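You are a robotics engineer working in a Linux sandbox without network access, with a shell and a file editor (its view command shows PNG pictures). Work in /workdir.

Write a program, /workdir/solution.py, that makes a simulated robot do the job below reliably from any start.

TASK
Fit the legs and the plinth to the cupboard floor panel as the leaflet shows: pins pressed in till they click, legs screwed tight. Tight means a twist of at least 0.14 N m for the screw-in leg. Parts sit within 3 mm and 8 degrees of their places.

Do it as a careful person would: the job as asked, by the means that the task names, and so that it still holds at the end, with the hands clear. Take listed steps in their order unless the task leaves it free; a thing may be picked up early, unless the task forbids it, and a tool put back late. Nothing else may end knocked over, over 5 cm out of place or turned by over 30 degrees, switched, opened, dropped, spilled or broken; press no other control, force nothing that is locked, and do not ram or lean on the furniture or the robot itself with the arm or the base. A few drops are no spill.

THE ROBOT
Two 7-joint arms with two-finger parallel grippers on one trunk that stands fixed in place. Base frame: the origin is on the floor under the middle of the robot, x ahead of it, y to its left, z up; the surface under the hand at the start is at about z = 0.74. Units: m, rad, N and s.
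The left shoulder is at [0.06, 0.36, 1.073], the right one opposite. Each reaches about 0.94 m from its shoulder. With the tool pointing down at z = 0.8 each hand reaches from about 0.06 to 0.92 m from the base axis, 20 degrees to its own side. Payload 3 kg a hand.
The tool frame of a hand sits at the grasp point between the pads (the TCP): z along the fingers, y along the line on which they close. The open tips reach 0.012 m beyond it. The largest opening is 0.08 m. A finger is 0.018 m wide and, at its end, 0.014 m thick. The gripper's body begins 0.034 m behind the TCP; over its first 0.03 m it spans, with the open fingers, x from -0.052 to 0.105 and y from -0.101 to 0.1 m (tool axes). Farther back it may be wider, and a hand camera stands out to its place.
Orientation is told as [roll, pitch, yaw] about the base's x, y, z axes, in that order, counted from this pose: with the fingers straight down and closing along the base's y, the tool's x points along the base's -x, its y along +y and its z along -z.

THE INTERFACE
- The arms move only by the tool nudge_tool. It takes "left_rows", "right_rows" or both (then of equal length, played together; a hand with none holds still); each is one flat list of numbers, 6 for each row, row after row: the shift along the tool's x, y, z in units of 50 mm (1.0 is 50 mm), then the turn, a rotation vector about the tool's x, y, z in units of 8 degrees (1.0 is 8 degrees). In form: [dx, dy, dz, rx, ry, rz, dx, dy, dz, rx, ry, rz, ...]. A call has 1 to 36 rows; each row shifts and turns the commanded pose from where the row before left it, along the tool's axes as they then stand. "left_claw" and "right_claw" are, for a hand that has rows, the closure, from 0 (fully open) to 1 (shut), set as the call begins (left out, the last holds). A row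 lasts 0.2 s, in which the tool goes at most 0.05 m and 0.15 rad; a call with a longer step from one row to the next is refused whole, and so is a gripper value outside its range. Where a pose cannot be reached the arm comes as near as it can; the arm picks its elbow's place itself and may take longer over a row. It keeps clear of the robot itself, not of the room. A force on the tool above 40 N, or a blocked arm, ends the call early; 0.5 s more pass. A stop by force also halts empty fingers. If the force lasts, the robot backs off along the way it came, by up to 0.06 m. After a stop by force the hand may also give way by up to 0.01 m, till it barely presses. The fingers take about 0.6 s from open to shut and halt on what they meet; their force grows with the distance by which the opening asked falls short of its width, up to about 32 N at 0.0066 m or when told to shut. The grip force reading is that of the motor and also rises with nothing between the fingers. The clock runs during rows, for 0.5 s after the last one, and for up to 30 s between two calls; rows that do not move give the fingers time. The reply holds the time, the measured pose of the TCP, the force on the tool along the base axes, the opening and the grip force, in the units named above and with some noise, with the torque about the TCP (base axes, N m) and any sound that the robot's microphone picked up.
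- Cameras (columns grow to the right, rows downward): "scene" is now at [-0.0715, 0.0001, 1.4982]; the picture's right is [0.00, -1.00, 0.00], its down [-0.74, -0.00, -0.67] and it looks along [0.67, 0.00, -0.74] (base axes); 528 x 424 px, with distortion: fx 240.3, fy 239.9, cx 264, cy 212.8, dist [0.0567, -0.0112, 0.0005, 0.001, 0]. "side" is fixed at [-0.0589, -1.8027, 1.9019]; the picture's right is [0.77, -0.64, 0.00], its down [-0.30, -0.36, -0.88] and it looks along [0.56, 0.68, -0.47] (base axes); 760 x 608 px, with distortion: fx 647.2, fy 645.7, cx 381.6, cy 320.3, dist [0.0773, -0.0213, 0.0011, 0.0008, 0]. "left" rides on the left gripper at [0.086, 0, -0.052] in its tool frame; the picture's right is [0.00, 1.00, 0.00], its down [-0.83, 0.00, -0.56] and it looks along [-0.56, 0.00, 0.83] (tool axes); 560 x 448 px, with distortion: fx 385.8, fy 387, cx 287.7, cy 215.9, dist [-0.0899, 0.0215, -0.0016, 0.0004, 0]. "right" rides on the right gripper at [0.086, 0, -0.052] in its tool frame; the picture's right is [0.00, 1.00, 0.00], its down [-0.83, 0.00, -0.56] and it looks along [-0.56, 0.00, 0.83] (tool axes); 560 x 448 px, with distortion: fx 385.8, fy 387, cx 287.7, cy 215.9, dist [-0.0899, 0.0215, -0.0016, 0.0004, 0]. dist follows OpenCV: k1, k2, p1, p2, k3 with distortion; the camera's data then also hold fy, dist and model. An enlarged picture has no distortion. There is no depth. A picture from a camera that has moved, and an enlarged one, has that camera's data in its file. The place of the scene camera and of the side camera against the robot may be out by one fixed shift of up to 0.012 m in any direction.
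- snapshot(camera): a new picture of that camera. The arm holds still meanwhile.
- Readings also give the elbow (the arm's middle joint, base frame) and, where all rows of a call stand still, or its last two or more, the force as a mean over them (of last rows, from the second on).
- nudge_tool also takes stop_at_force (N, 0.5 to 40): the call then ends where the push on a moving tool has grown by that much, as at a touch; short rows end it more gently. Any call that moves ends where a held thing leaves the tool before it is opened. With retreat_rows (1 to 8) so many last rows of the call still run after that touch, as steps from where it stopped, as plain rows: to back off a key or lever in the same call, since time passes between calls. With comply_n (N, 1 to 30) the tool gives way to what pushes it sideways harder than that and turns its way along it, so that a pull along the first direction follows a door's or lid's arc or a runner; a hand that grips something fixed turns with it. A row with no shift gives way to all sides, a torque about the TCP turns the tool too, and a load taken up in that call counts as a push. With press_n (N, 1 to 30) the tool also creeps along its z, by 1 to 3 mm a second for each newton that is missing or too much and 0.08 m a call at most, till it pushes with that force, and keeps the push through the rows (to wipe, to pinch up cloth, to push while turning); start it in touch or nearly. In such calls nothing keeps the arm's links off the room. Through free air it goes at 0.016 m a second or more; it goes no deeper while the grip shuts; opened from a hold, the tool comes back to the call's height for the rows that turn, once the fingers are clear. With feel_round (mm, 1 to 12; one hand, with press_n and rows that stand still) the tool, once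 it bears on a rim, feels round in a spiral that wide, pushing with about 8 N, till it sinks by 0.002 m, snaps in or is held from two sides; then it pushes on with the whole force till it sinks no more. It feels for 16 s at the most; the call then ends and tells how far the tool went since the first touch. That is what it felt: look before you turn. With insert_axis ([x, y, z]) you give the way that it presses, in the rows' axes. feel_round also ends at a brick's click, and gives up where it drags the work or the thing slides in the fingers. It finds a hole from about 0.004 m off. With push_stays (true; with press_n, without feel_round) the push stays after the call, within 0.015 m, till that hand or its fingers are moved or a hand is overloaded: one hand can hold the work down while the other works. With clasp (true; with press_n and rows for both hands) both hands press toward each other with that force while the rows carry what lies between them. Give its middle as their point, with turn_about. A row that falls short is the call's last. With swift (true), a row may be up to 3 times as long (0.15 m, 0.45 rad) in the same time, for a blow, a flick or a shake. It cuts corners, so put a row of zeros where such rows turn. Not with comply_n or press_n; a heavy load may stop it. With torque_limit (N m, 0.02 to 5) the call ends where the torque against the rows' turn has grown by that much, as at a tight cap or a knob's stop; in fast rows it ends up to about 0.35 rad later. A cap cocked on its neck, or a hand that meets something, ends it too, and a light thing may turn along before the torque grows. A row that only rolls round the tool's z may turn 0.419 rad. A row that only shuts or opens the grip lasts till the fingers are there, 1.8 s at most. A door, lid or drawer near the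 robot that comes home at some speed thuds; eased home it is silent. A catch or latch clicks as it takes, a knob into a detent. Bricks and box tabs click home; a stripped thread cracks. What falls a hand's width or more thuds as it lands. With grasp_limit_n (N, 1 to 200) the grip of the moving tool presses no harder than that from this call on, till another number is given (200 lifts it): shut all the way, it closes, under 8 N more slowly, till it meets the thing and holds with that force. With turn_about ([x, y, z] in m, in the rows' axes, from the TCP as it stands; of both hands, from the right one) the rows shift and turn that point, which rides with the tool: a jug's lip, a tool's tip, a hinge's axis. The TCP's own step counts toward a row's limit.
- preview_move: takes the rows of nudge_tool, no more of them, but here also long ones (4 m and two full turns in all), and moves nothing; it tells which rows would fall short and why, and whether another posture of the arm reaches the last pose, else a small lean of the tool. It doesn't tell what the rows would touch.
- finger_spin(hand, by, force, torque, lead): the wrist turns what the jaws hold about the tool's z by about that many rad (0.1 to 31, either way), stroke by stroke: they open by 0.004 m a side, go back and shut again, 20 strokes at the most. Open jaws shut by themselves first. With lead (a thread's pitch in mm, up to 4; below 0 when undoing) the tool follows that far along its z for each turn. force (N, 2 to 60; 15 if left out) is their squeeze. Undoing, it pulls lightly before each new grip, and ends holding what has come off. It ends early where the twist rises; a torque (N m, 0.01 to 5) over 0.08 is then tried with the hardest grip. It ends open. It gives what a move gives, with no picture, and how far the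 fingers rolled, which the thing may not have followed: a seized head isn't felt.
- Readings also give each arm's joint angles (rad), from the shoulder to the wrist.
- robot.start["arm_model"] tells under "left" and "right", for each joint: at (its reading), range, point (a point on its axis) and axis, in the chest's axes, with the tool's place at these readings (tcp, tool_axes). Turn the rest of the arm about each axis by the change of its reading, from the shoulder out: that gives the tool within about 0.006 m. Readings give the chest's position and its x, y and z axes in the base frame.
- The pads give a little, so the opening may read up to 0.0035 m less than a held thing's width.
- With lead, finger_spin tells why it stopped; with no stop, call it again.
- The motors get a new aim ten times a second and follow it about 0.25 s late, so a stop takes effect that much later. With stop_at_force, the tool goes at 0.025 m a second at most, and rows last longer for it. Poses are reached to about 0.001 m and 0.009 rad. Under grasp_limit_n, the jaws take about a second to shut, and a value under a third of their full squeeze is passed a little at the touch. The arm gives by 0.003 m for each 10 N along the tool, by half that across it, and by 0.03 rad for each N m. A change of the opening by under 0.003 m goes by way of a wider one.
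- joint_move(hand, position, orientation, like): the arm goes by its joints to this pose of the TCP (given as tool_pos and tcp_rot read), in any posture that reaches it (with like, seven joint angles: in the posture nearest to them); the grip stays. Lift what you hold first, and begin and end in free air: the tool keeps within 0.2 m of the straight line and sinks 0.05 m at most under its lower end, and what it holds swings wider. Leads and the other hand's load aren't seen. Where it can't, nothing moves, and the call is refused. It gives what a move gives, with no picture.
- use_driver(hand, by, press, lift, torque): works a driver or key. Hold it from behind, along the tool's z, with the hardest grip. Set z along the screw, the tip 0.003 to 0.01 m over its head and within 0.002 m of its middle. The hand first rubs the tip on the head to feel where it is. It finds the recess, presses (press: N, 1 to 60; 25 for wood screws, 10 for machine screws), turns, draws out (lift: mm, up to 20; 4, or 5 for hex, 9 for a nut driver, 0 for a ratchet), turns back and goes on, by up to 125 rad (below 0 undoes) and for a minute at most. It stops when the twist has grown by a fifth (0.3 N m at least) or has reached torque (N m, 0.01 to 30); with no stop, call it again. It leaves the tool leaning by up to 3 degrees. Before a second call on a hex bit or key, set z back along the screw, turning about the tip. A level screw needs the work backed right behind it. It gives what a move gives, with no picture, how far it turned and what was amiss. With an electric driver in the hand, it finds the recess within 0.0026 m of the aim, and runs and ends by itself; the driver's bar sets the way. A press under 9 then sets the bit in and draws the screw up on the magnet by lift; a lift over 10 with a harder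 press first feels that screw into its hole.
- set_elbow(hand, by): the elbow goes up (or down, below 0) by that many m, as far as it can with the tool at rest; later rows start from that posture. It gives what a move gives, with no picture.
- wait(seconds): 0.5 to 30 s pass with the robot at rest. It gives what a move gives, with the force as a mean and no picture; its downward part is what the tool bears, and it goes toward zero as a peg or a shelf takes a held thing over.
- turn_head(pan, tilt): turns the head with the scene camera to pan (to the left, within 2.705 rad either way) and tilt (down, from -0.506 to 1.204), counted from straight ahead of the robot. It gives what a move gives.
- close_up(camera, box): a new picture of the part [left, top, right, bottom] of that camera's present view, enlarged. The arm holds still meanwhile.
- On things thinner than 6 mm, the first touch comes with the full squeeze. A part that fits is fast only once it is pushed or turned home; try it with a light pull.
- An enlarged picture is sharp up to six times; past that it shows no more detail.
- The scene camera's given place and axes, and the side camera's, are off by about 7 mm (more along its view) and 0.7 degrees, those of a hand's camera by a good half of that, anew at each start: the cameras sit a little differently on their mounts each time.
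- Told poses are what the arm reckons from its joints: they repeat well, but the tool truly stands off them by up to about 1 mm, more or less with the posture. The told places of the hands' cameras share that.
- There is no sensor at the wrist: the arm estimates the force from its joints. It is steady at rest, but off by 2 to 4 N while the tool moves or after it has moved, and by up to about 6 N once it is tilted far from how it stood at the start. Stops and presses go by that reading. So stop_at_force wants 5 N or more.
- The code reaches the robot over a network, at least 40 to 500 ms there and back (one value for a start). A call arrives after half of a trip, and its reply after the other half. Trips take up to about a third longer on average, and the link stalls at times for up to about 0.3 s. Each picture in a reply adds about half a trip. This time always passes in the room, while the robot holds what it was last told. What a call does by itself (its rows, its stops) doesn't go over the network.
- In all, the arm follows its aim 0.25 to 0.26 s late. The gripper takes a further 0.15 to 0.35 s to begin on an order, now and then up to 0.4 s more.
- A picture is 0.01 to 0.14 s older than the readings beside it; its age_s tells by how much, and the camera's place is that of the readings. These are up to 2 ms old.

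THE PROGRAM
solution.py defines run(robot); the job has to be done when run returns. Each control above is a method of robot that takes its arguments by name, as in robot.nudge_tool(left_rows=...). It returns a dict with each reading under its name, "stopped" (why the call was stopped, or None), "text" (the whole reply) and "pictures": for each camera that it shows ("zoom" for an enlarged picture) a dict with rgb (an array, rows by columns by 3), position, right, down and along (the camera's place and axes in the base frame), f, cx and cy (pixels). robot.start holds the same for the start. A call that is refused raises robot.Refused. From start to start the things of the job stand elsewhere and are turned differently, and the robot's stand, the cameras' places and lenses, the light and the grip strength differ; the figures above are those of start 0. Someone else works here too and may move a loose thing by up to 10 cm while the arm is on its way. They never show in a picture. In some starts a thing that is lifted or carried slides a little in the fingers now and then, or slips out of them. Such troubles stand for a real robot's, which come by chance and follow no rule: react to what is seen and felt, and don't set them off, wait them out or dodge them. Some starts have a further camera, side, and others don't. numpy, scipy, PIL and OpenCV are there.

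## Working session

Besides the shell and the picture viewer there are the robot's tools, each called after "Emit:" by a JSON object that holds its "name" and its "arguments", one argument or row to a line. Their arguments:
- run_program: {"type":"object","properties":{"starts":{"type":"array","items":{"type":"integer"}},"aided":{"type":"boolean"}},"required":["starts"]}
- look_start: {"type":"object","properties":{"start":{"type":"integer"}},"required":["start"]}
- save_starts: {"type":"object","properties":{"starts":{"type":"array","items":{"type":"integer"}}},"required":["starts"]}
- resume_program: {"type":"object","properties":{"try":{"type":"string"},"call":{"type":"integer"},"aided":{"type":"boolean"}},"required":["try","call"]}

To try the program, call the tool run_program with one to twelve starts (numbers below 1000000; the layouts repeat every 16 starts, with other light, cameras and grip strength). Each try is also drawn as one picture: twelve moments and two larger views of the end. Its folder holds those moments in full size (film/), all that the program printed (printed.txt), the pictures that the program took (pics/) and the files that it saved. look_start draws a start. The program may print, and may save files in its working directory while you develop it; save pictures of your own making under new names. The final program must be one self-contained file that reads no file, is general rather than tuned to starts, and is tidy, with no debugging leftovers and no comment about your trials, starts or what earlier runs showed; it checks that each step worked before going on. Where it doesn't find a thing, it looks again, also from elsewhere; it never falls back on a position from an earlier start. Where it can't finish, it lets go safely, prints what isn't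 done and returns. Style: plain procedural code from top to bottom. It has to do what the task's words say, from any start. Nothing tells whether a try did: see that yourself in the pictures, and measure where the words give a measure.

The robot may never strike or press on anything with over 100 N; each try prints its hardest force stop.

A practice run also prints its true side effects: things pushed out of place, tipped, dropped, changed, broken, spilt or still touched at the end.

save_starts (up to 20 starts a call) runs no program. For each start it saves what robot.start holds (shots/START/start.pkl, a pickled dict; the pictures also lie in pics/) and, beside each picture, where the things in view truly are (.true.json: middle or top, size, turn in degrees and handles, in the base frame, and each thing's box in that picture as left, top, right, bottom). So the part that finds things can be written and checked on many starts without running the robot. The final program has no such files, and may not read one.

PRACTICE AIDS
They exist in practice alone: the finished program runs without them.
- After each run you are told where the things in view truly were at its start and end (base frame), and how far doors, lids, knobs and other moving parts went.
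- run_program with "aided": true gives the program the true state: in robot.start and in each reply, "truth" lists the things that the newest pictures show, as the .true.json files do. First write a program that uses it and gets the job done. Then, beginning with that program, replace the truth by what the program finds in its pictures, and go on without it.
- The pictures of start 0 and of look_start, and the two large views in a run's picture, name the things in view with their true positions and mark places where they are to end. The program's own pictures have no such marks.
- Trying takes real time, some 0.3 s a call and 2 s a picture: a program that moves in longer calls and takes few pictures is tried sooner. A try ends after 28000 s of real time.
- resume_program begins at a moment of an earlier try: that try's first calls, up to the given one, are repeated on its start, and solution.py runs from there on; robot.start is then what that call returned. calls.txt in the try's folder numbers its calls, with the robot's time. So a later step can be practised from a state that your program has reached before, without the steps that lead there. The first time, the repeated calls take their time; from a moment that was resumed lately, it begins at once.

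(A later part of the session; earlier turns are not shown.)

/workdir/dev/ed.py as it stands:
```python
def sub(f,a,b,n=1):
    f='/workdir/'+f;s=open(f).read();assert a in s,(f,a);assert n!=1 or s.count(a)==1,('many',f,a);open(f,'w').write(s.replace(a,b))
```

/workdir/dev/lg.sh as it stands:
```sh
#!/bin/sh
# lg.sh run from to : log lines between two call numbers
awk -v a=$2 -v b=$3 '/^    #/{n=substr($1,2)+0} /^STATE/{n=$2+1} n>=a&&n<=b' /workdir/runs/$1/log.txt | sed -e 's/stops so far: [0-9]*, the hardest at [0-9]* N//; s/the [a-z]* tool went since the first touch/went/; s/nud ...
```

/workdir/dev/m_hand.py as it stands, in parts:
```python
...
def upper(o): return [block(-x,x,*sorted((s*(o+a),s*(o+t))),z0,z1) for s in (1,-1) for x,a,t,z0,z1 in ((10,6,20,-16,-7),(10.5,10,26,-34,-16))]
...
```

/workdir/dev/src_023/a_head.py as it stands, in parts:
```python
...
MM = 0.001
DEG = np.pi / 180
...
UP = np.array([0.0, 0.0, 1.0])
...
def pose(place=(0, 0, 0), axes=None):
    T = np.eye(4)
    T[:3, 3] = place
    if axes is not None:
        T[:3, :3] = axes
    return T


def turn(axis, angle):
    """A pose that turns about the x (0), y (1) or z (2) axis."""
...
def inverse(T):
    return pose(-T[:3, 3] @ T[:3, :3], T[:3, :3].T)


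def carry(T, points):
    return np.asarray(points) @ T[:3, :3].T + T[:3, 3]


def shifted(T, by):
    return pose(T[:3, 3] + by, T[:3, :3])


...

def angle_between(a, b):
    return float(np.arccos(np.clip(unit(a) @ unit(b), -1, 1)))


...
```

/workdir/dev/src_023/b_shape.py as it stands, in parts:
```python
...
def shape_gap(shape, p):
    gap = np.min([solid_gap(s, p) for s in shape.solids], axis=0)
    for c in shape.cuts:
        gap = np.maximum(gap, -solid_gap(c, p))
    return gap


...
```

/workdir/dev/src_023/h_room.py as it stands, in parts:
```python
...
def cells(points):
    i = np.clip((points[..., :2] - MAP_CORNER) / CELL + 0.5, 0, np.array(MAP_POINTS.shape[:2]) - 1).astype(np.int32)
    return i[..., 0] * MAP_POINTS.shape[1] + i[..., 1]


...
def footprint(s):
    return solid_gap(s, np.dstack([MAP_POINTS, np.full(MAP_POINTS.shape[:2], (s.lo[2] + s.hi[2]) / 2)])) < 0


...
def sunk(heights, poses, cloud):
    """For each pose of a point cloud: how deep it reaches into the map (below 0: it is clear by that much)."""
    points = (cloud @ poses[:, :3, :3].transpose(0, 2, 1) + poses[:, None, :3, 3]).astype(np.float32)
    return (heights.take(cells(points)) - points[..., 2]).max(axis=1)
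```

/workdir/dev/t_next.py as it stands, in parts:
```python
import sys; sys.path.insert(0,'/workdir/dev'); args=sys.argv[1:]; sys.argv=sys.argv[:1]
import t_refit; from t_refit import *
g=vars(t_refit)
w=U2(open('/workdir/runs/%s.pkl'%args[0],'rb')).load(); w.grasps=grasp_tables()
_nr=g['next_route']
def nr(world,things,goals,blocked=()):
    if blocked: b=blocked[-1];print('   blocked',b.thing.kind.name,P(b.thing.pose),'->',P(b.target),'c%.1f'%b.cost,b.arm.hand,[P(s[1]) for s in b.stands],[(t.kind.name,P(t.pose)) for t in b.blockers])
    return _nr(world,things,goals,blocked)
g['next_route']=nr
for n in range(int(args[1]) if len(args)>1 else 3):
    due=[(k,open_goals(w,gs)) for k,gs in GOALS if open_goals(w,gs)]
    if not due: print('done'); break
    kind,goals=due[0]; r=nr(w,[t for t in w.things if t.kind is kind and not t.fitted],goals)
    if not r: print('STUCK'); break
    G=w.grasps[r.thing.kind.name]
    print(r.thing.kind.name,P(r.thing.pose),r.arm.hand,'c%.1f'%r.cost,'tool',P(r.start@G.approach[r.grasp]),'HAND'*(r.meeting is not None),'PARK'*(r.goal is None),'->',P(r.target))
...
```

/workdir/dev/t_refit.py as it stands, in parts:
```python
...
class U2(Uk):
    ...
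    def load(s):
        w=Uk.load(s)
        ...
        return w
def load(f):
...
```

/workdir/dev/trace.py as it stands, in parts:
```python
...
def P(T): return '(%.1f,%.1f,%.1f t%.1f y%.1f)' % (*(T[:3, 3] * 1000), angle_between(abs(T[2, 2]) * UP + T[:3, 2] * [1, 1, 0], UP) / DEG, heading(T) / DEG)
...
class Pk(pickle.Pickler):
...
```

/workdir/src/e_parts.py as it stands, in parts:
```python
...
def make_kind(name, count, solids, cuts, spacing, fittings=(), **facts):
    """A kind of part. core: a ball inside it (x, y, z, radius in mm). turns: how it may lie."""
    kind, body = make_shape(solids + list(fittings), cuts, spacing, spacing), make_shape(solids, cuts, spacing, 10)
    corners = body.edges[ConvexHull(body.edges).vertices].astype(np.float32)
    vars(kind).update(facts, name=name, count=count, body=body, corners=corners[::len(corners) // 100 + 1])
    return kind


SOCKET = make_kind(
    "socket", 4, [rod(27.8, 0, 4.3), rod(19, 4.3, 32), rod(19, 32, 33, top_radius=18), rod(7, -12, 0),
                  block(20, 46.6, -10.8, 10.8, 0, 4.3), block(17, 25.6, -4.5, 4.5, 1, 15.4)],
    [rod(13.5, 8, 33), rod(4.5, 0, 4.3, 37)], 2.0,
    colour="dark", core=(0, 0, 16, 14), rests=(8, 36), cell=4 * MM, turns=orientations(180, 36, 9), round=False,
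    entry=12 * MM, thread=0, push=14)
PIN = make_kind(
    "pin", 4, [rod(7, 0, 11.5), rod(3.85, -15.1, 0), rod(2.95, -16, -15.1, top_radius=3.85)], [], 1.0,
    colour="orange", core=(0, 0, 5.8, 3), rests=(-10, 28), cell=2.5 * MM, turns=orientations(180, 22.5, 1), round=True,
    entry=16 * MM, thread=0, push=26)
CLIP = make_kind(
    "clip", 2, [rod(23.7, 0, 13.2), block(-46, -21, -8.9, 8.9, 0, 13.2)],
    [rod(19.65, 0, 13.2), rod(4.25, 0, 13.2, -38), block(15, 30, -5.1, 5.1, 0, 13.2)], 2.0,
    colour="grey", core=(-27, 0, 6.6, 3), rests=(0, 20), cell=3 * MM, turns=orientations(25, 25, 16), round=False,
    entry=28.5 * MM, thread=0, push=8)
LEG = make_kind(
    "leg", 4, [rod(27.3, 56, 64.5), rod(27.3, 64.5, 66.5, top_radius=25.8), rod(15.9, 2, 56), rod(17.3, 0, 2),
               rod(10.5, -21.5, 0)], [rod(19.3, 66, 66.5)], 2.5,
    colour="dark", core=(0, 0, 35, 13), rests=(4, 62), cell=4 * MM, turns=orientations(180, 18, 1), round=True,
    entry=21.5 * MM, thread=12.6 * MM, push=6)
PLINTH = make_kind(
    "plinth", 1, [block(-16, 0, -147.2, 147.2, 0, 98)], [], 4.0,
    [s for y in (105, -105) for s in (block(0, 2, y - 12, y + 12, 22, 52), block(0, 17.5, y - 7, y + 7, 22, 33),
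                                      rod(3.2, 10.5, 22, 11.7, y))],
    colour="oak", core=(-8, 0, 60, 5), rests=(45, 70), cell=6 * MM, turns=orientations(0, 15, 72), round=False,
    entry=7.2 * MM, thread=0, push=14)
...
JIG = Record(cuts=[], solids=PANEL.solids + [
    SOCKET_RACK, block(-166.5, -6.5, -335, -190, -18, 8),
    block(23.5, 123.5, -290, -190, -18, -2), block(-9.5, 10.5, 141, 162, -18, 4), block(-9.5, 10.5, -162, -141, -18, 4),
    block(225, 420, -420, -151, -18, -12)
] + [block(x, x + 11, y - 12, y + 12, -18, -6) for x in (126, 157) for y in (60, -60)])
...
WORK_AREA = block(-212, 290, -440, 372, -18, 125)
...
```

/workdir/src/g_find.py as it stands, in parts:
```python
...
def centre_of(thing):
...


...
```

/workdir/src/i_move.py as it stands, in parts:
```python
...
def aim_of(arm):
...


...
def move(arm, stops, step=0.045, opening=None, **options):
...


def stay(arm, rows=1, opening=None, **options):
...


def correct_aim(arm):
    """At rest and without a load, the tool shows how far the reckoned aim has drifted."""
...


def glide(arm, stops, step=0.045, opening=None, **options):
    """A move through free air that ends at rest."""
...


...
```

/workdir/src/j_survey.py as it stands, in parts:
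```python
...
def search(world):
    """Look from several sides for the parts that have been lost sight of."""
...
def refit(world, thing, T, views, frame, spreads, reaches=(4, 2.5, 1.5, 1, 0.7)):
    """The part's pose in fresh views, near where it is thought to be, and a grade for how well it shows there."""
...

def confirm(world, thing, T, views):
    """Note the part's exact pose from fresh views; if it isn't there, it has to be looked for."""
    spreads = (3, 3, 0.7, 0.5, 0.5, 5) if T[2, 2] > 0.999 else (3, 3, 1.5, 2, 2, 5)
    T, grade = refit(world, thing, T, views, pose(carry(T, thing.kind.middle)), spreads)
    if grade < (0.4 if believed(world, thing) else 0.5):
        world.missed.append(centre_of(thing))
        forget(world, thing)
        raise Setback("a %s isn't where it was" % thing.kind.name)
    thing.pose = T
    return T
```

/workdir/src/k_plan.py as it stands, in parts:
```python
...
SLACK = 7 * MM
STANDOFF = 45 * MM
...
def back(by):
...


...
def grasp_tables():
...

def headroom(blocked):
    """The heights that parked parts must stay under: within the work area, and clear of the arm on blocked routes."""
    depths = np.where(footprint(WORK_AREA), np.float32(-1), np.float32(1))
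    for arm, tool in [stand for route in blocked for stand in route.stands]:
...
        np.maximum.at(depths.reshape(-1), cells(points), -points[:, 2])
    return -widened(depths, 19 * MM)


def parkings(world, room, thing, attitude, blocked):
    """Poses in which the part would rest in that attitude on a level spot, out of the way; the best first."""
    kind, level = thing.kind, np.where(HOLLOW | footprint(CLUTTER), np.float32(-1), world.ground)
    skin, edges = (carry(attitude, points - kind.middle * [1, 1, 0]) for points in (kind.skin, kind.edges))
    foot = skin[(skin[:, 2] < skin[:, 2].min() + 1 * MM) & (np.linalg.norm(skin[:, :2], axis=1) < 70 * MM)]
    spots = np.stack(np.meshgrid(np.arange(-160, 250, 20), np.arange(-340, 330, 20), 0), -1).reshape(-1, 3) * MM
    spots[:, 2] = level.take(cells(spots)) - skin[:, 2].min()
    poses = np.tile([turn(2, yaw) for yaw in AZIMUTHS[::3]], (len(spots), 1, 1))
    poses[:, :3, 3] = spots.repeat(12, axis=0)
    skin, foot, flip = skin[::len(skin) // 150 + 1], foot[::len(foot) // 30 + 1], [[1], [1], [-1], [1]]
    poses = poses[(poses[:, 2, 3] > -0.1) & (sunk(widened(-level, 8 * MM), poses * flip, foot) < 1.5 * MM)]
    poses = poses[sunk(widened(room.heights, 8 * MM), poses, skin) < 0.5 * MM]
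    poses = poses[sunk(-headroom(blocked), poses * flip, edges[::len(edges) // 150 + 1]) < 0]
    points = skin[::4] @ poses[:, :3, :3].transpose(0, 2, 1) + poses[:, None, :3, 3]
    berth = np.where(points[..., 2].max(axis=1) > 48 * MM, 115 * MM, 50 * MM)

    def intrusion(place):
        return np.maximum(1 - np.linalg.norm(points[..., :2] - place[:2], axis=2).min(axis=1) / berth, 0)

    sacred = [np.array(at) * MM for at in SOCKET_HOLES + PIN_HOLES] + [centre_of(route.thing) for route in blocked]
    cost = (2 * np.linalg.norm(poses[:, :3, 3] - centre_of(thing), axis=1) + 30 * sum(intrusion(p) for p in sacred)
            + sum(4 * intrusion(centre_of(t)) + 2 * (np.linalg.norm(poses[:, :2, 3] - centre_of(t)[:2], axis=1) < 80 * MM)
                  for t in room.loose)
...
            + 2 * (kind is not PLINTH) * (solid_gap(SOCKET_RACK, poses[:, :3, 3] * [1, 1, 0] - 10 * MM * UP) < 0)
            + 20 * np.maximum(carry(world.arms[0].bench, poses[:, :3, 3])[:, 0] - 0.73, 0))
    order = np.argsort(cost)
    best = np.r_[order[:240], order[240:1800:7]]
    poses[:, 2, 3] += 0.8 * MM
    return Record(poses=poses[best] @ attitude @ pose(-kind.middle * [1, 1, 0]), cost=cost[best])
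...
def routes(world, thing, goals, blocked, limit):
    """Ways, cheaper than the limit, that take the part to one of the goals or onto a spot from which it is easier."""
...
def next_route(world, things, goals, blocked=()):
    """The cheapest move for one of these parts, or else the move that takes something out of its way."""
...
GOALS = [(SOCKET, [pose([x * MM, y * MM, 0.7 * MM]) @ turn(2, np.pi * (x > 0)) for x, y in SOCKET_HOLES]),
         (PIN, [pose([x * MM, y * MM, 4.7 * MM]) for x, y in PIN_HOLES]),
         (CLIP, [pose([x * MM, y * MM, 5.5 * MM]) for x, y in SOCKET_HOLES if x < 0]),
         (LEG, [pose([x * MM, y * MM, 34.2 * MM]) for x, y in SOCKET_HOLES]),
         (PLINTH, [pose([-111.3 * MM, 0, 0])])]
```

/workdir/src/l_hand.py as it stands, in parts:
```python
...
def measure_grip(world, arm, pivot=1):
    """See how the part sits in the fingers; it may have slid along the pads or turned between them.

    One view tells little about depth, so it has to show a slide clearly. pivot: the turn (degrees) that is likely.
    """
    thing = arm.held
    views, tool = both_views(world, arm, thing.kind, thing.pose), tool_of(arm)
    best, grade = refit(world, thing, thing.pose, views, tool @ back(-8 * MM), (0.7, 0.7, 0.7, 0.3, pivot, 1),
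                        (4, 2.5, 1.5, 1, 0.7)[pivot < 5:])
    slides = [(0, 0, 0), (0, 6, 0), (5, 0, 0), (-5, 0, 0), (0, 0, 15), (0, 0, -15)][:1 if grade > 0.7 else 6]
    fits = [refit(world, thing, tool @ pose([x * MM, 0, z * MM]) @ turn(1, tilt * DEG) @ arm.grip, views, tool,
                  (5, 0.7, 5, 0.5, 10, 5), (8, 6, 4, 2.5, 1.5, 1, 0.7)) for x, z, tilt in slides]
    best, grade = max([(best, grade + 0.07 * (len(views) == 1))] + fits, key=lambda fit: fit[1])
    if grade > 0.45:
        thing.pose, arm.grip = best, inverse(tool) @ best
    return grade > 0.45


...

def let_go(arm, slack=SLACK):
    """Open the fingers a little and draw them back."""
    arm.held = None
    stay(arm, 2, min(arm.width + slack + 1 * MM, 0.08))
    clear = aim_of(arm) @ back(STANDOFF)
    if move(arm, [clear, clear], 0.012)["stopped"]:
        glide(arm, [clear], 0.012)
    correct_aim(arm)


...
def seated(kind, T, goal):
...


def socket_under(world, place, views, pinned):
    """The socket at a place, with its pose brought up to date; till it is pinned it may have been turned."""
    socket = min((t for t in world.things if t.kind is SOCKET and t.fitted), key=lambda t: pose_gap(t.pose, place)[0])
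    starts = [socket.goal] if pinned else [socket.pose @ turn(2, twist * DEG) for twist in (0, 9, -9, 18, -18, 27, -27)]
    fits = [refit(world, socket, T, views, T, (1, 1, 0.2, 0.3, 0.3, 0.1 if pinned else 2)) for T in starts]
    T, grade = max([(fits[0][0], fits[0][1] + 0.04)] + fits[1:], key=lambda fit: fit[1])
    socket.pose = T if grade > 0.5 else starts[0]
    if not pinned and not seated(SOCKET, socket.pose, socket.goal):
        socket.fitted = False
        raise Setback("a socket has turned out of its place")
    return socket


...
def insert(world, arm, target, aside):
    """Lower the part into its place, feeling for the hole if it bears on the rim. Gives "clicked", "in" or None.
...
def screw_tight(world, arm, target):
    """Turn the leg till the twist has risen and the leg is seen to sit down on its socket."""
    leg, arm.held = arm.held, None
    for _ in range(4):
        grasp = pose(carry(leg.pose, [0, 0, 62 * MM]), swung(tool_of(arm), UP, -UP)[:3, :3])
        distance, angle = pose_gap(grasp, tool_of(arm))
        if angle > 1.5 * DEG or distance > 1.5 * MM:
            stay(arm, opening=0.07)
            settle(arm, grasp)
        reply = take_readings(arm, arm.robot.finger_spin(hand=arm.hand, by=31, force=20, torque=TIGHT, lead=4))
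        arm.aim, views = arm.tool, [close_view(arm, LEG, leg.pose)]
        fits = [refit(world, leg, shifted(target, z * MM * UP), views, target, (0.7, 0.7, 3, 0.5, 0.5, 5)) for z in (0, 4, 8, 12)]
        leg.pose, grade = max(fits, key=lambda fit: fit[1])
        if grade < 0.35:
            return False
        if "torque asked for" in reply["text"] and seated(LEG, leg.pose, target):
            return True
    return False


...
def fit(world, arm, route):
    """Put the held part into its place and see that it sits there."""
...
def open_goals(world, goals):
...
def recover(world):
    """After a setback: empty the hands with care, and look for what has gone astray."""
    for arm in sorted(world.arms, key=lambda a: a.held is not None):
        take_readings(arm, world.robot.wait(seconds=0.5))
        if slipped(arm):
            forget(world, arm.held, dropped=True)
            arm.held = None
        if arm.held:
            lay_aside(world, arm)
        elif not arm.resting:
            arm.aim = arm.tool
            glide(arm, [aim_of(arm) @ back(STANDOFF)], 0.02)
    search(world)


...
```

```bash
cd /workdir/dev; export OMP_NUM_THREADS=1 OPENBLAS_NUM_THREADS=1; python - <<'E'
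from ed import sub
sub('src/k_plan.py','''def headroom(blocked):
    """The heights that parked parts must stay under: within the work area, and clear of the arm on blocked routes."""
    depths = np.where(footprint(WORK_AREA), np.float32(-1), np.float32(1))
    for arm, tool in [stand for route in blocked for stand in route.stands]:
''','''def headroom(stands):
    """The heights that parked parts must stay under: within the work area, and clear of the arms at these stands."""
    depths = np.where(footprint(WORK_AREA), np.float32(-1), np.float32(1))
    for arm, tool in stands:
''')
sub('src/k_plan.py','''    skin, foot, flip = skin[::len(skin) // 150 + 1], foot[::len(foot) // 30 + 1], [[1], [1], [-1], [1]]
''','''    skin, edges, foot, flip = thinned(skin, 150), thinned(edges, 150), thinned(foot, 30), [[1], [1], [-1], [1]]
''')
sub('src/k_plan.py','''    poses = poses[sunk(-headroom(blocked), poses * flip, edges[::len(edges) // 150 + 1]) < 0]
''','''    poses = poses[sunk(-headroom([route.stands[0] for route in blocked]), poses * flip, edges) < 0]
    hindering = sunk(-headroom([route.stands[1] for route in blocked]), poses * flip, edges) > 0
''')
sub('src/k_plan.py','''    cost = (2 * np.linalg.norm(poses[:, :3, 3] - centre_of(thing), axis=1) + 30 * sum(intrusion(p) for p in sacred)
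''','''    cost = (2 * np.linalg.norm(poses[:, :3, 3] - centre_of(thing), axis=1) + 15 * hindering
            + 30 * sum(intrusion(p) for p in sacred)
''')
sub('src/a_head.py','''def angle_between(a, b):''','''def thinned(points, most):
    return points[::len(points) // most + 1]


def angle_between(a, b):''')
sub('src/e_parts.py','corners=corners[::len(corners) // 100 + 1])','corners=thinned(corners, 100))')
E
python t_next.py 027_start44/dbg/state360 12
```

```text
   blocked clip (247.0,197.0,-17.3 t0.1 y-28.1) -> (-61.5,105.0,5.5 t0.0 y0.0) c12.9 left ['(211.8,215.8,-1.5 t23.0 y151.9)', '(-101.4,105.0,21.3 t23.0 y180.0)'] [('plinth', '(155.0,-0.1,-18.0 t0.3 y0.0)')]
plinth (155.0,-0.1,-18.0 t0.3 y0.0) left c36.0 tool (134.5,-0.1,71.2 t21.5 y-92.9)  PARK -> (-160.8,-20.0,-17.2 t0.0 y0.0)
clip (247.0,197.0,-17.3 t0.1 y-28.1) left c7.9 tool (211.8,215.8,-1.5 t23.0 y151.9)  PARK -> (51.7,20.0,0.8 t0.0 y0.0)
clip (51.7,20.0,0.8 t0.0 y0.0) left c0.5 tool (51.7,20.0,14.9 t0.0 y-10.0)   -> (-61.5,105.0,5.5 t0.0 y0.0)
leg (100.7,-339.4,4.8 t0.4 y60.0) right c0.1 tool (100.7,-339.4,66.8 t0.0 y170.0)   -> (61.5,-105.0,34.2 t0.0 y10.0)
leg (80.0,-239.8,21.3 t0.3 y60.0) right c0.1 tool (80.0,-239.8,83.3 t0.0 y170.0)   -> (-61.5,-105.0,34.2 t0.0 y10.0)
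leg (-131.4,-304.9,8.7 t0.4 y-51.9) right c0.7 tool (-131.4,-304.9,70.7 t0.0 y170.0)   -> (-61.5,105.0,34.2 t0.0 y10.0)
leg (-41.3,-305.1,9.1 t0.2 y178.4) right c4.1 tool (-41.3,-305.1,71.1 t0.0 y130.0)  PARK -> (-100.0,-240.0,30.3 t0.0 y30.0)
leg (-100.0,-240.0,30.3 t0.0 y30.0) left c0.9 tool (-100.0,-240.0,92.3 t0.0 y140.0)   -> (61.5,105.0,34.2 t0.0 y40.0)
plinth (-160.8,-20.0,-17.2 t0.0 y0.0) left c0.5 tool (-168.8,-20.0,71.8 t0.0 y90.0)   -> (-111.3,0.0,0.0 t0.0 y0.0)
done
```

```bash
cd /workdir/dev; cat > t_syn.py <<'E'
import sys; sys.path.insert(0,'/workdir/dev'); args=sys.argv[1:]; sys.argv=sys.argv[:1]
from t_refit import *
import copy
F=pickle.load(open('/workdir/dev/w/first_states.pkl','rb'))
W={k:U2(open(f,'rb')).load() for k,f in F.items()}
GR=grasp_tables()
def layout(seed):
    r=np.random.default_rng(seed); w=U2(open(F[int(r.integers(16))],'rb')).load(); w.grasps=GR
    things=[]; ground=w.ground
    for kind in (PLINTH,SOCKET,LEG,CLIP,PIN):
        pool=[t for v in W.values() for t in v.things if t.kind is kind]
        while sum(t.kind is kind for t in things)<kind.count:
            T=pool[r.integers(len(pool))].pose.copy(); c=carry(T,kind.middle)
            pts=carry(T,kind.skin); free=shape_gap(JIG,pts).min()>3*MM and pts[:,2].min()<-15*MM
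            if free and kind is not PLINTH:
                T=pose(c+np.r_[r.uniform(-.025,.025,2),0])@turn(2,r.uniform(0,7))@pose(-c)@T
                pts=carry(T,kind.skin); c=carry(T,kind.middle)
                if shape_gap(JIG,pts).min()<3*MM or c[0]>0.258 or c[0]<-0.205 or c[1]>0.368 or c[1]<-0.407 or (ground.take(cells(pts))>pts[:,2]+2*MM).any(): continue
            if any(np.linalg.norm((centre_of(t)-c)[:2])<55*MM or shape_gap(t.kind,carry(inverse(t.pose),pts)).min()<8*MM for t in things): continue
            things.append(Record(kind=kind,pose=T,fitted=False,spots=[],grade=1))
    w.things=things; return w
def play(w,verbose=False):
    out=[];n=0
    while True:
        due=[(k,open_goals(w,gs)) for k,gs in GOALS if open_goals(w,gs)]
        if not due: return 'ok',n,out
        n+=1
        if n>45: return 'LOOP',n,out
        kind,goals=due[0]; r=next_route(w,[t for t in w.things if t.kind is kind and not t.fitted],goals)
        if not r:
            out.append('| '+' '.join(P(t.pose) for t in w.things if t.kind is kind and not t.fitted)); return 'STUCK '+kind.name,n,out
        t=r.thing;p=t.pose[:3,3]*1000
        if r.goal is None or r.meeting is not None or r.cost>4 or verbose:
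            out.append('%s(%d,%d t%d)%s c%.0f%s%s'%(t.kind.name[:3],p[0],p[1],angle_between(t.pose[:3,2],UP)/DEG,r.arm.hand[0].upper(),r.cost,'H' if r.meeting is not None else '','>(%d,%d)'%(*(r.target[:2,3]*1000),) if r.goal is None else ''))
        t.pose=r.target;t.spots.append(centre_of(t))
        if r.goal is not None: t.fitted=True;t.goal=r.goal
if __name__=='__main__':
  for seed in range(int(args[0]),int(args[1])):
    w=layout(seed);t0=time.time();res,n,out=play(w)
    if res!='ok':
        with open('/workdir/dev/w/syn%d.pkl'%seed,'wb') as f: STATE.world=w; Pk(f).dump(w)
    print(seed,res,n,'b(%d,%d)'%(*(w.arms[0].bench[:2,3]*1000),),'%.0fs'%(time.time()-t0),' '.join(out[-14:]) if res!='ok' or n>21 else '',flush=True)
E
export OMP_NUM_THREADS=1 OPENBLAS_NUM_THREADS=1; (timeout 560 python t_syn.py 0 12 > w/syn_a.txt 2>&1 &) ; timeout 560 python t_syn.py 12 24 > w/syn_b.txt 2>&1; cat w/syn_a.txt w/syn_b.txt
```

```text
0 ok 18 b(591,-69) 36s 
1 ok 18 b(590,-21) 33s 
2 ok 17 b(591,-69) 33s 
3 ok 21 b(692,29) 47s 
4 ok 16 b(591,129) 31s 
5 ok 18 b(641,-20) 39s 
6 ok 19 b(590,-21) 41s 
7 ok 17 b(590,-19) 41s 
8 ok 17 b(591,129) 33s 
9 ok 18 b(591,129) 33s 
10 STUCK pin 10 b(692,29) 37s pin(175,-210 t1)R c9>(40,-240) leg(96,-317 t0)R c3>(20,-320) pin(196,-300 t1)R c6 | (219.8,34.7,-1.5 t0.5 y-31.0)
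11 ok 20 b(592,29) 46s 
12 ok 20 b(642,130) 40s 
13 ok 21 b(592,30) 37s 
14 ok 19 b(592,29) 43s 
15 ok 18 b(592,30) 35s 
16 ok 19 b(540,-69) 40s 
17 ok 17 b(591,129) 39s 
18 ok 19 b(592,30) 40s 
19 ok 17 b(642,130) 47s 
20 ok 20 b(592,30) 54s 
21 ok 20 b(591,-70) 48s 
22 STUCK plinth 16 b(692,29) 31s pin(38,-185 t2)R c5 leg(-41,-217 t0)R c4>(-99,-239) | (219.7,21.6,-17.7 t0.2 y-170.4)
23 ok 19 b(591,29) 39s 
```

```bash
cd /workdir; dev/lg.sh 027_start46 438 462 210 | grep -v "grade 0.[0-5]" | tail -32; grep -h "SEATED True leg" runs/02[67]*/log.txt | python -c "
import sys,numpy as np
a=np.array([[float(x) for x in l.split('[')[1].split(']')[0].split()] for l in sys.stdin]);print(len(a),a.mean(0).round(2),a.std(0).round(2),abs(a).max(0))"
```

```text
 grip [ 1.3 -0.3 62.4] axis [ -0.6 -0. -100. ]
 refit socket grade 0.89 (-61.6,-104.9,0.7 t0.2 y0.0) moved [-0.1 0.1 0. 0. 0.2 -0. ]
 lineup mouth (-61.6,-104.9,34.2 t0.0 y10.0) seat (-61.6,-104.9,34.2 t0.0 y10.0)
#443 1033s r rows=4 (-60.4,-104.8,123.1 t0.3 y179.9) F [-1.2 1.6 -0.1] o54.7 
#444 1035s r rows=7 saf=7 (-61.3,-104.8,116.2 t0.2 y179.9) F [0.6 2.2 0.8] o54.7 STOP row 6
#445 1052s r rows=3 press_n=14 feel_round=2.5 (-61.4,-106.6,109.5 t1.2 y178.5) F [-1.3 3. 8.9] o54.7 went: [-0.0001, -0.0023, 0.0] 
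 held at (-61.7,-106.1,47.1 t0.9 y8.5)
#446 1054s r rows=3 press_n=6 (-61.5,-106.5,109.5 t1.2 y179.3) F [-1.1 6.2 5.5] o54.7 
 held at (-61.7,-106.1,47.1 t0.9 y9.3)
#447 1055s r rows=1 (-60.9,-106.8,109.8 t1.1 y179.4) F [-0.7 5.1 2. ] o54.7 
INSERT in
#448 1118s r finger by=31 force=20 torque=0.25 lead=4 (-62.0,-106.3,100.9 t0.5 y109.3) F [0.7 2.5 1.1] o69.9 fingers rolled: 16.93 | strokes: 6 J[ 0.59 0.34 -0.05 2.22 0.03 0.59 1.75] low 253/253
 refit leg grade 0.77 (-61.7,-103.9,35.2 t0.4 y8.9) moved [ 0. 1.1 1. 0.3 0.2 -1.1]
 refit leg grade 0.82 (-61.8,-103.6,35.4 t0.3 y12.1) moved [-0.1 1.4 -2.8 0.1 0.3 2.1]
#450 1120s r rows=1 claw=0.12 (-61.9,-106.3,100.9 t0.5 y109.3) F [0.6 2.6 1. ] o69.9 
#451 1121s r rows=2 (-61.5,-104.0,97.6 t0.1 y109.3) F [-0.8 1.8 0.4] o69.9 
#452 1146s r finger by=31 force=20 torque=0.25 lead=4 (-61.5,-104.5,97.2 t0.7 y-133.6) F [ 0.1 1.4 -0.3] o70.3 fingers rolled: 2.042 | strokes: 3 | stopped: the twist at the wrist rose to the torque asked for J
 refit leg grade 0.74 (-62.5,-106.1,34.6 t0.2 y11.1) moved [-1.2 -0.9 0.4 0.2 0. 1.1]
 refit leg grade 0.79 (-62.7,-106.5,37.9 t1.6 y10.4) moved [-1.3 -1.2 -0.3 1.1 -1.2 0.4]
SEATED False leg [-1.4 -1.2 3.7 1.1 -1.2 0.4]
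#454 1148s r rows=1 claw=0.12 (-61.5,-104.5,97.2 t0.7 y-133.6) F [-0.4 1.2 -1.2] o70.3 
#455 1149s r rows=2 (-63.9,-107.3,99.6 t0.1 y-133.6) F [0.5 1. 0.4] o70.3 
#456 1150s r rows=2 (-64.0,-107.3,99.4 t0.1 y-133.6) F [0. 0.4 0.5] o70.3 
#457 1151s r rows=2 (-63.8,-108.5,100.5 t0.1 y-133.6) F [1. 0.8 1.1] o70.3 
#458 1152s r rows=2 (-63.9,-108.5,100.5 t0.1 y-133.6) F [1.6 1.3 0.9] o70.3 
#459 1166s r finger by=31 force=20 torque=0.25 lead=4 (-63.9,-107.7,100.7 t0.4 y-142.6) F [-0.7 0.5 0.5] o69.9 fingers rolled: 0.035 | strokes: 2 | stopped: the twist at the wrist rose to the torque asked for J
 refit leg grade 0.84 (-62.1,-106.1,34.3 t0.1 y8.5) moved [-0.8 -1. 0.1 0.1 -0. -1.5]
 refit leg grade 0.82 (-62.3,-106.1,35.2 t0.5 y10.0) moved [-0.9 -1. -3. 0.3 -0.4 -0. ]
SEATED True leg [-0.8 -1. 0.1 0.1 -0. -1.5]
SCREWED True
#461 1168s r rows=2 claw=0.13 (-63.9,-107.7,100.7 t0.4 y-142.6) F [-0.2 1.4 -0.2] o69.9 
#462 1170s r rows=6 (-64.0,-107.6,145.6 t0.4 y-142.6) F [-0.5 0. -0.1] o69.9 
60 [-0.29  0.03  0.32  0.11  0.07 -0.11] [0.87 0.56 0.3  0.16 0.15 0.88] [1.6 1.4 0.9 0.4 0.5 2.5]
```

```bash
cd /workdir/dev; python - <<'E'
from ed import sub
sub('src/l_hand.py','''        fits = [refit(world, leg, shifted(target, z * MM * UP), views, target, (0.7, 0.7, 3, 0.5, 0.5, 5)) for z in (0, 4, 8, 12)]
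        leg.pose, grade = max(fits, key=lambda fit: fit[1])
        if grade < 0.35:
            return False
        if "torque asked for" in reply["text"] and seated(LEG, leg.pose, target):
            return True
''','''        seen, grade = best_fit([refit(world, leg, shifted(target, z * MM * UP), views, target, (0.6, 0.6, 3, 0.3, 0.3, 5))
                                for z in (0, 4, 8, 12)], 0.06)
        if grade < 0.35:
            return False
        leg.pose = shifted(target, (seen[2, 3] - target[2, 3]) * UP)
        if "torque asked for" in reply["text"] and seated(LEG, seen, target):
            return True
''')
sub('src/l_hand.py','''    T, grade = max([(fits[0][0], fits[0][1] + 0.04)] + fits[1:], key=lambda fit: fit[1])
''','''    T, grade = best_fit(fits, 0.04)
''')
sub('src/l_hand.py','''    best, grade = max([(best, grade + 0.07 * (len(views) == 1))] + fits, key=lambda fit: fit[1])
''','''    best, grade = best_fit([(best, grade)] + fits, 0.07 * (len(views) == 1))
''')
sub('src/j_survey.py','''def confirm(world, thing, T, views):''','''def best_fit(fits, favour):
    """The pose with the best grade; the first is the expected one, and is favoured by that much."""
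    return max([(fits[0][0], fits[0][1] + favour)] + fits[1:], key=lambda fit: fit[1])


def confirm(world, thing, T, views):''')
sub('src/l_hand.py','''def let_go(arm, slack=SLACK):
    """Open the fingers a little and draw them back."""
    arm.held = None
    stay(arm, 2, min(arm.width + slack + 1 * MM, 0.08))
    clear = aim_of(arm) @ back(STANDOFF)
    if move(arm, [clear, clear], 0.012)["stopped"]:
        glide(arm, [clear], 0.012)
    correct_aim(arm)
''','''def draw_back(arm):
    clear = aim_of(arm) @ back(STANDOFF)
    if move(arm, [clear, clear], 0.012)["stopped"]:
        glide(arm, [clear], 0.012)
    correct_aim(arm)


def let_go(arm, slack=SLACK):
    """Open the fingers a little and draw them back."""
    arm.held = None
    stay(arm, 2, min(arm.width + slack + 1 * MM, 0.08))
    draw_back(arm)
''')
sub('src/l_hand.py','''            glide(arm, [aim_of(arm) @ back(STANDOFF)], 0.02)
    search(world)''','''            draw_back(arm)
    search(world)''')
E
cd ..; awk 'length > 120 {print FILENAME":"FNR": "$0}' src/*.py
```

```text
src/a_head.py:80:     return pose(T[:3, 3], step_pose(np.r_[0, 0, 0, unit(np.cross(now, to)) * angle_between(now, to)])[:3, :3] @ T[:3, :3])
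src/e_parts.py:61: RACK_HOLES = [rod(r, -18, 8, x, y) for r, xs, ys in ((8.3, (-126.5, -18.5), (218, 305)), (13, (-131.5, -41.5), (-218, -305)),
src/g_find.py:81:         windows.append(Record(view=view, f=view.f / pitch, centre=(view.centre - corner) / pitch, maps=maps, grid=coarse,
src/g_find.py:202:         if not best or not 0.3 < best[0].grade < (1 if kind is PLINTH else 0.75) or (before and best[0].grade < before[0].grade + 0.02):
src/h_room.py:15:     return cv2.dilate(heights, cv2.getStructuringElement(cv2.MORPH_ELLIPSE if side > 3 else cv2.MORPH_RECT, (side,) * 2))
src/h_room.py:27:     """The table, the jig, the clutter and the leaflets' stands: one leans back from the work area, two lean toward it."""
src/i_move.py:80:     hands = [Record(kind=Record(skin=hand_cloud(a.opening)), pose=tool_of(a)) for a in world.arms if a is not arm and a.held]
src/i_move.py:107:     return np.linalg.norm(elbows[0] - elbows[1]) > (0.2 if arm.held else 0.1) or abs(usual - arm.joints)[[0, 4]].max() > 1.5
src/i_move.py:116:         take_readings(arm, arm.robot.joint_move(hand=arm.hand, position=place, orientation=[0, 0, 0], like=usual.tolist()))
src/i_move.py:175:         tools = np.array([shifted(T, place - (T @ arm.lens)[:3, 3] - distance * (T @ arm.lens)[:3, 2]) for _, T in ways])
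src/i_move.py:178:         good = (ease_of(arm, tools, heights) > 0.12) & (sunk(heights, tools, np.vstack([hand_cloud(0.08), sight])) < -20 * MM)
src/j_survey.py:21:         stations = [(0, 40 * side, 420, -100 * side, 0)] + [(-40 * side, 0, 310, yaw, 34) for yaw in (-160, -90, 0, 90)[::side]]
src/j_survey.py:23:         stations += [(x, 260 * side, 330, yaw, 22) for x, way in ((150, 1), (-100, -1)) for yaw in (-150, -30, 90)[::way]]
src/k_plan.py:69:     """Height maps for planning, with a bit for the owner of each cell: first all that is fixed, then each loose part."""
src/k_plan.py:81:     """For each cloud of points: a cost for its closeness to other things, and the bits of the loose parts in its way."""
src/k_plan.py:134:     costs, blockers = pose_costs(world, room, goal @ grasps.tool, grasps.width + SLACK, grasps.fits & (grasps.cost < np.inf))
src/k_plan.py:153:         points = np.vstack([hand_points(tool[None], np.array([0.06]))[0], postures(arm, tool[None])[1][0] - 10 * MM * UP])
src/k_plan.py:181:             + sum(4 * intrusion(centre_of(t)) + 2 * (np.linalg.norm(poses[:, :2, 3] - centre_of(t)[:2], axis=1) < 80 * MM)
src/k_plan.py:183:             + sum(30 * (np.linalg.norm(poses[:, :2, 3] - tried[:2], axis=1) < 30 * MM) for tried in thing.spots * bool(blocked))
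src/k_plan.py:207:     between = [inverse(first @ back(a * MM)) @ second @ back(b * MM) for a, b in ((0, 0), (0, 12), (0, 35), (12, 0), (35, 0))]
src/k_plan.py:209:     return all(min(shape_gap(hand_shape(first_width + slack), carry(T, cloud)).min() for slack in (0, 2 * SLACK)) > 2.4 * MM
src/k_plan.py:256:             found.append(Record(cost=cost, thing=thing, start=start, arm=world.arms[k], grasp=n, target=target, goal=goal,
src/k_plan.py:257:                                 meeting=meeting, second=second, stands=stands, blockers=named(room, in_way[k, n] | bits)))
src/k_plan.py:289:         for _, m in cheapest((grasps.cost + fitting)[None], 110, 36)[::2] if worth(picks[k, n] + 4 + rest_of_way) else []:
src/k_plan.py:294:                     offer(picks[k, n] + 4 + grasps.cost[m] + end.cost[1 - k, m], k, n, end.goal @ turn(2, end.turn[1 - k, m]),
src/k_plan.py:305:         lying.cost += np.minimum(spot_costs(world, room, lying, grasps.tool[m] @ back(2 * MM), grasps.width[m]).min(axis=0), 9)
src/l_hand.py:199:     mouth = shifted(socket.goal, off) @ turn(2, heading(socket.pose) - heading(socket.goal)) @ inverse(socket.goal) @ target
src/l_hand.py:261:         T, grade = refit(world, arm.held, target, both_views(world, arm, PLINTH, target), target, (1.5, 4, 0.4, 0.2, 0.3, 1))
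src/l_hand.py:279:         seen, grade = best_fit([refit(world, leg, shifted(target, z * MM * UP), views, target, (0.6, 0.6, 3, 0.3, 0.3, 5))
```

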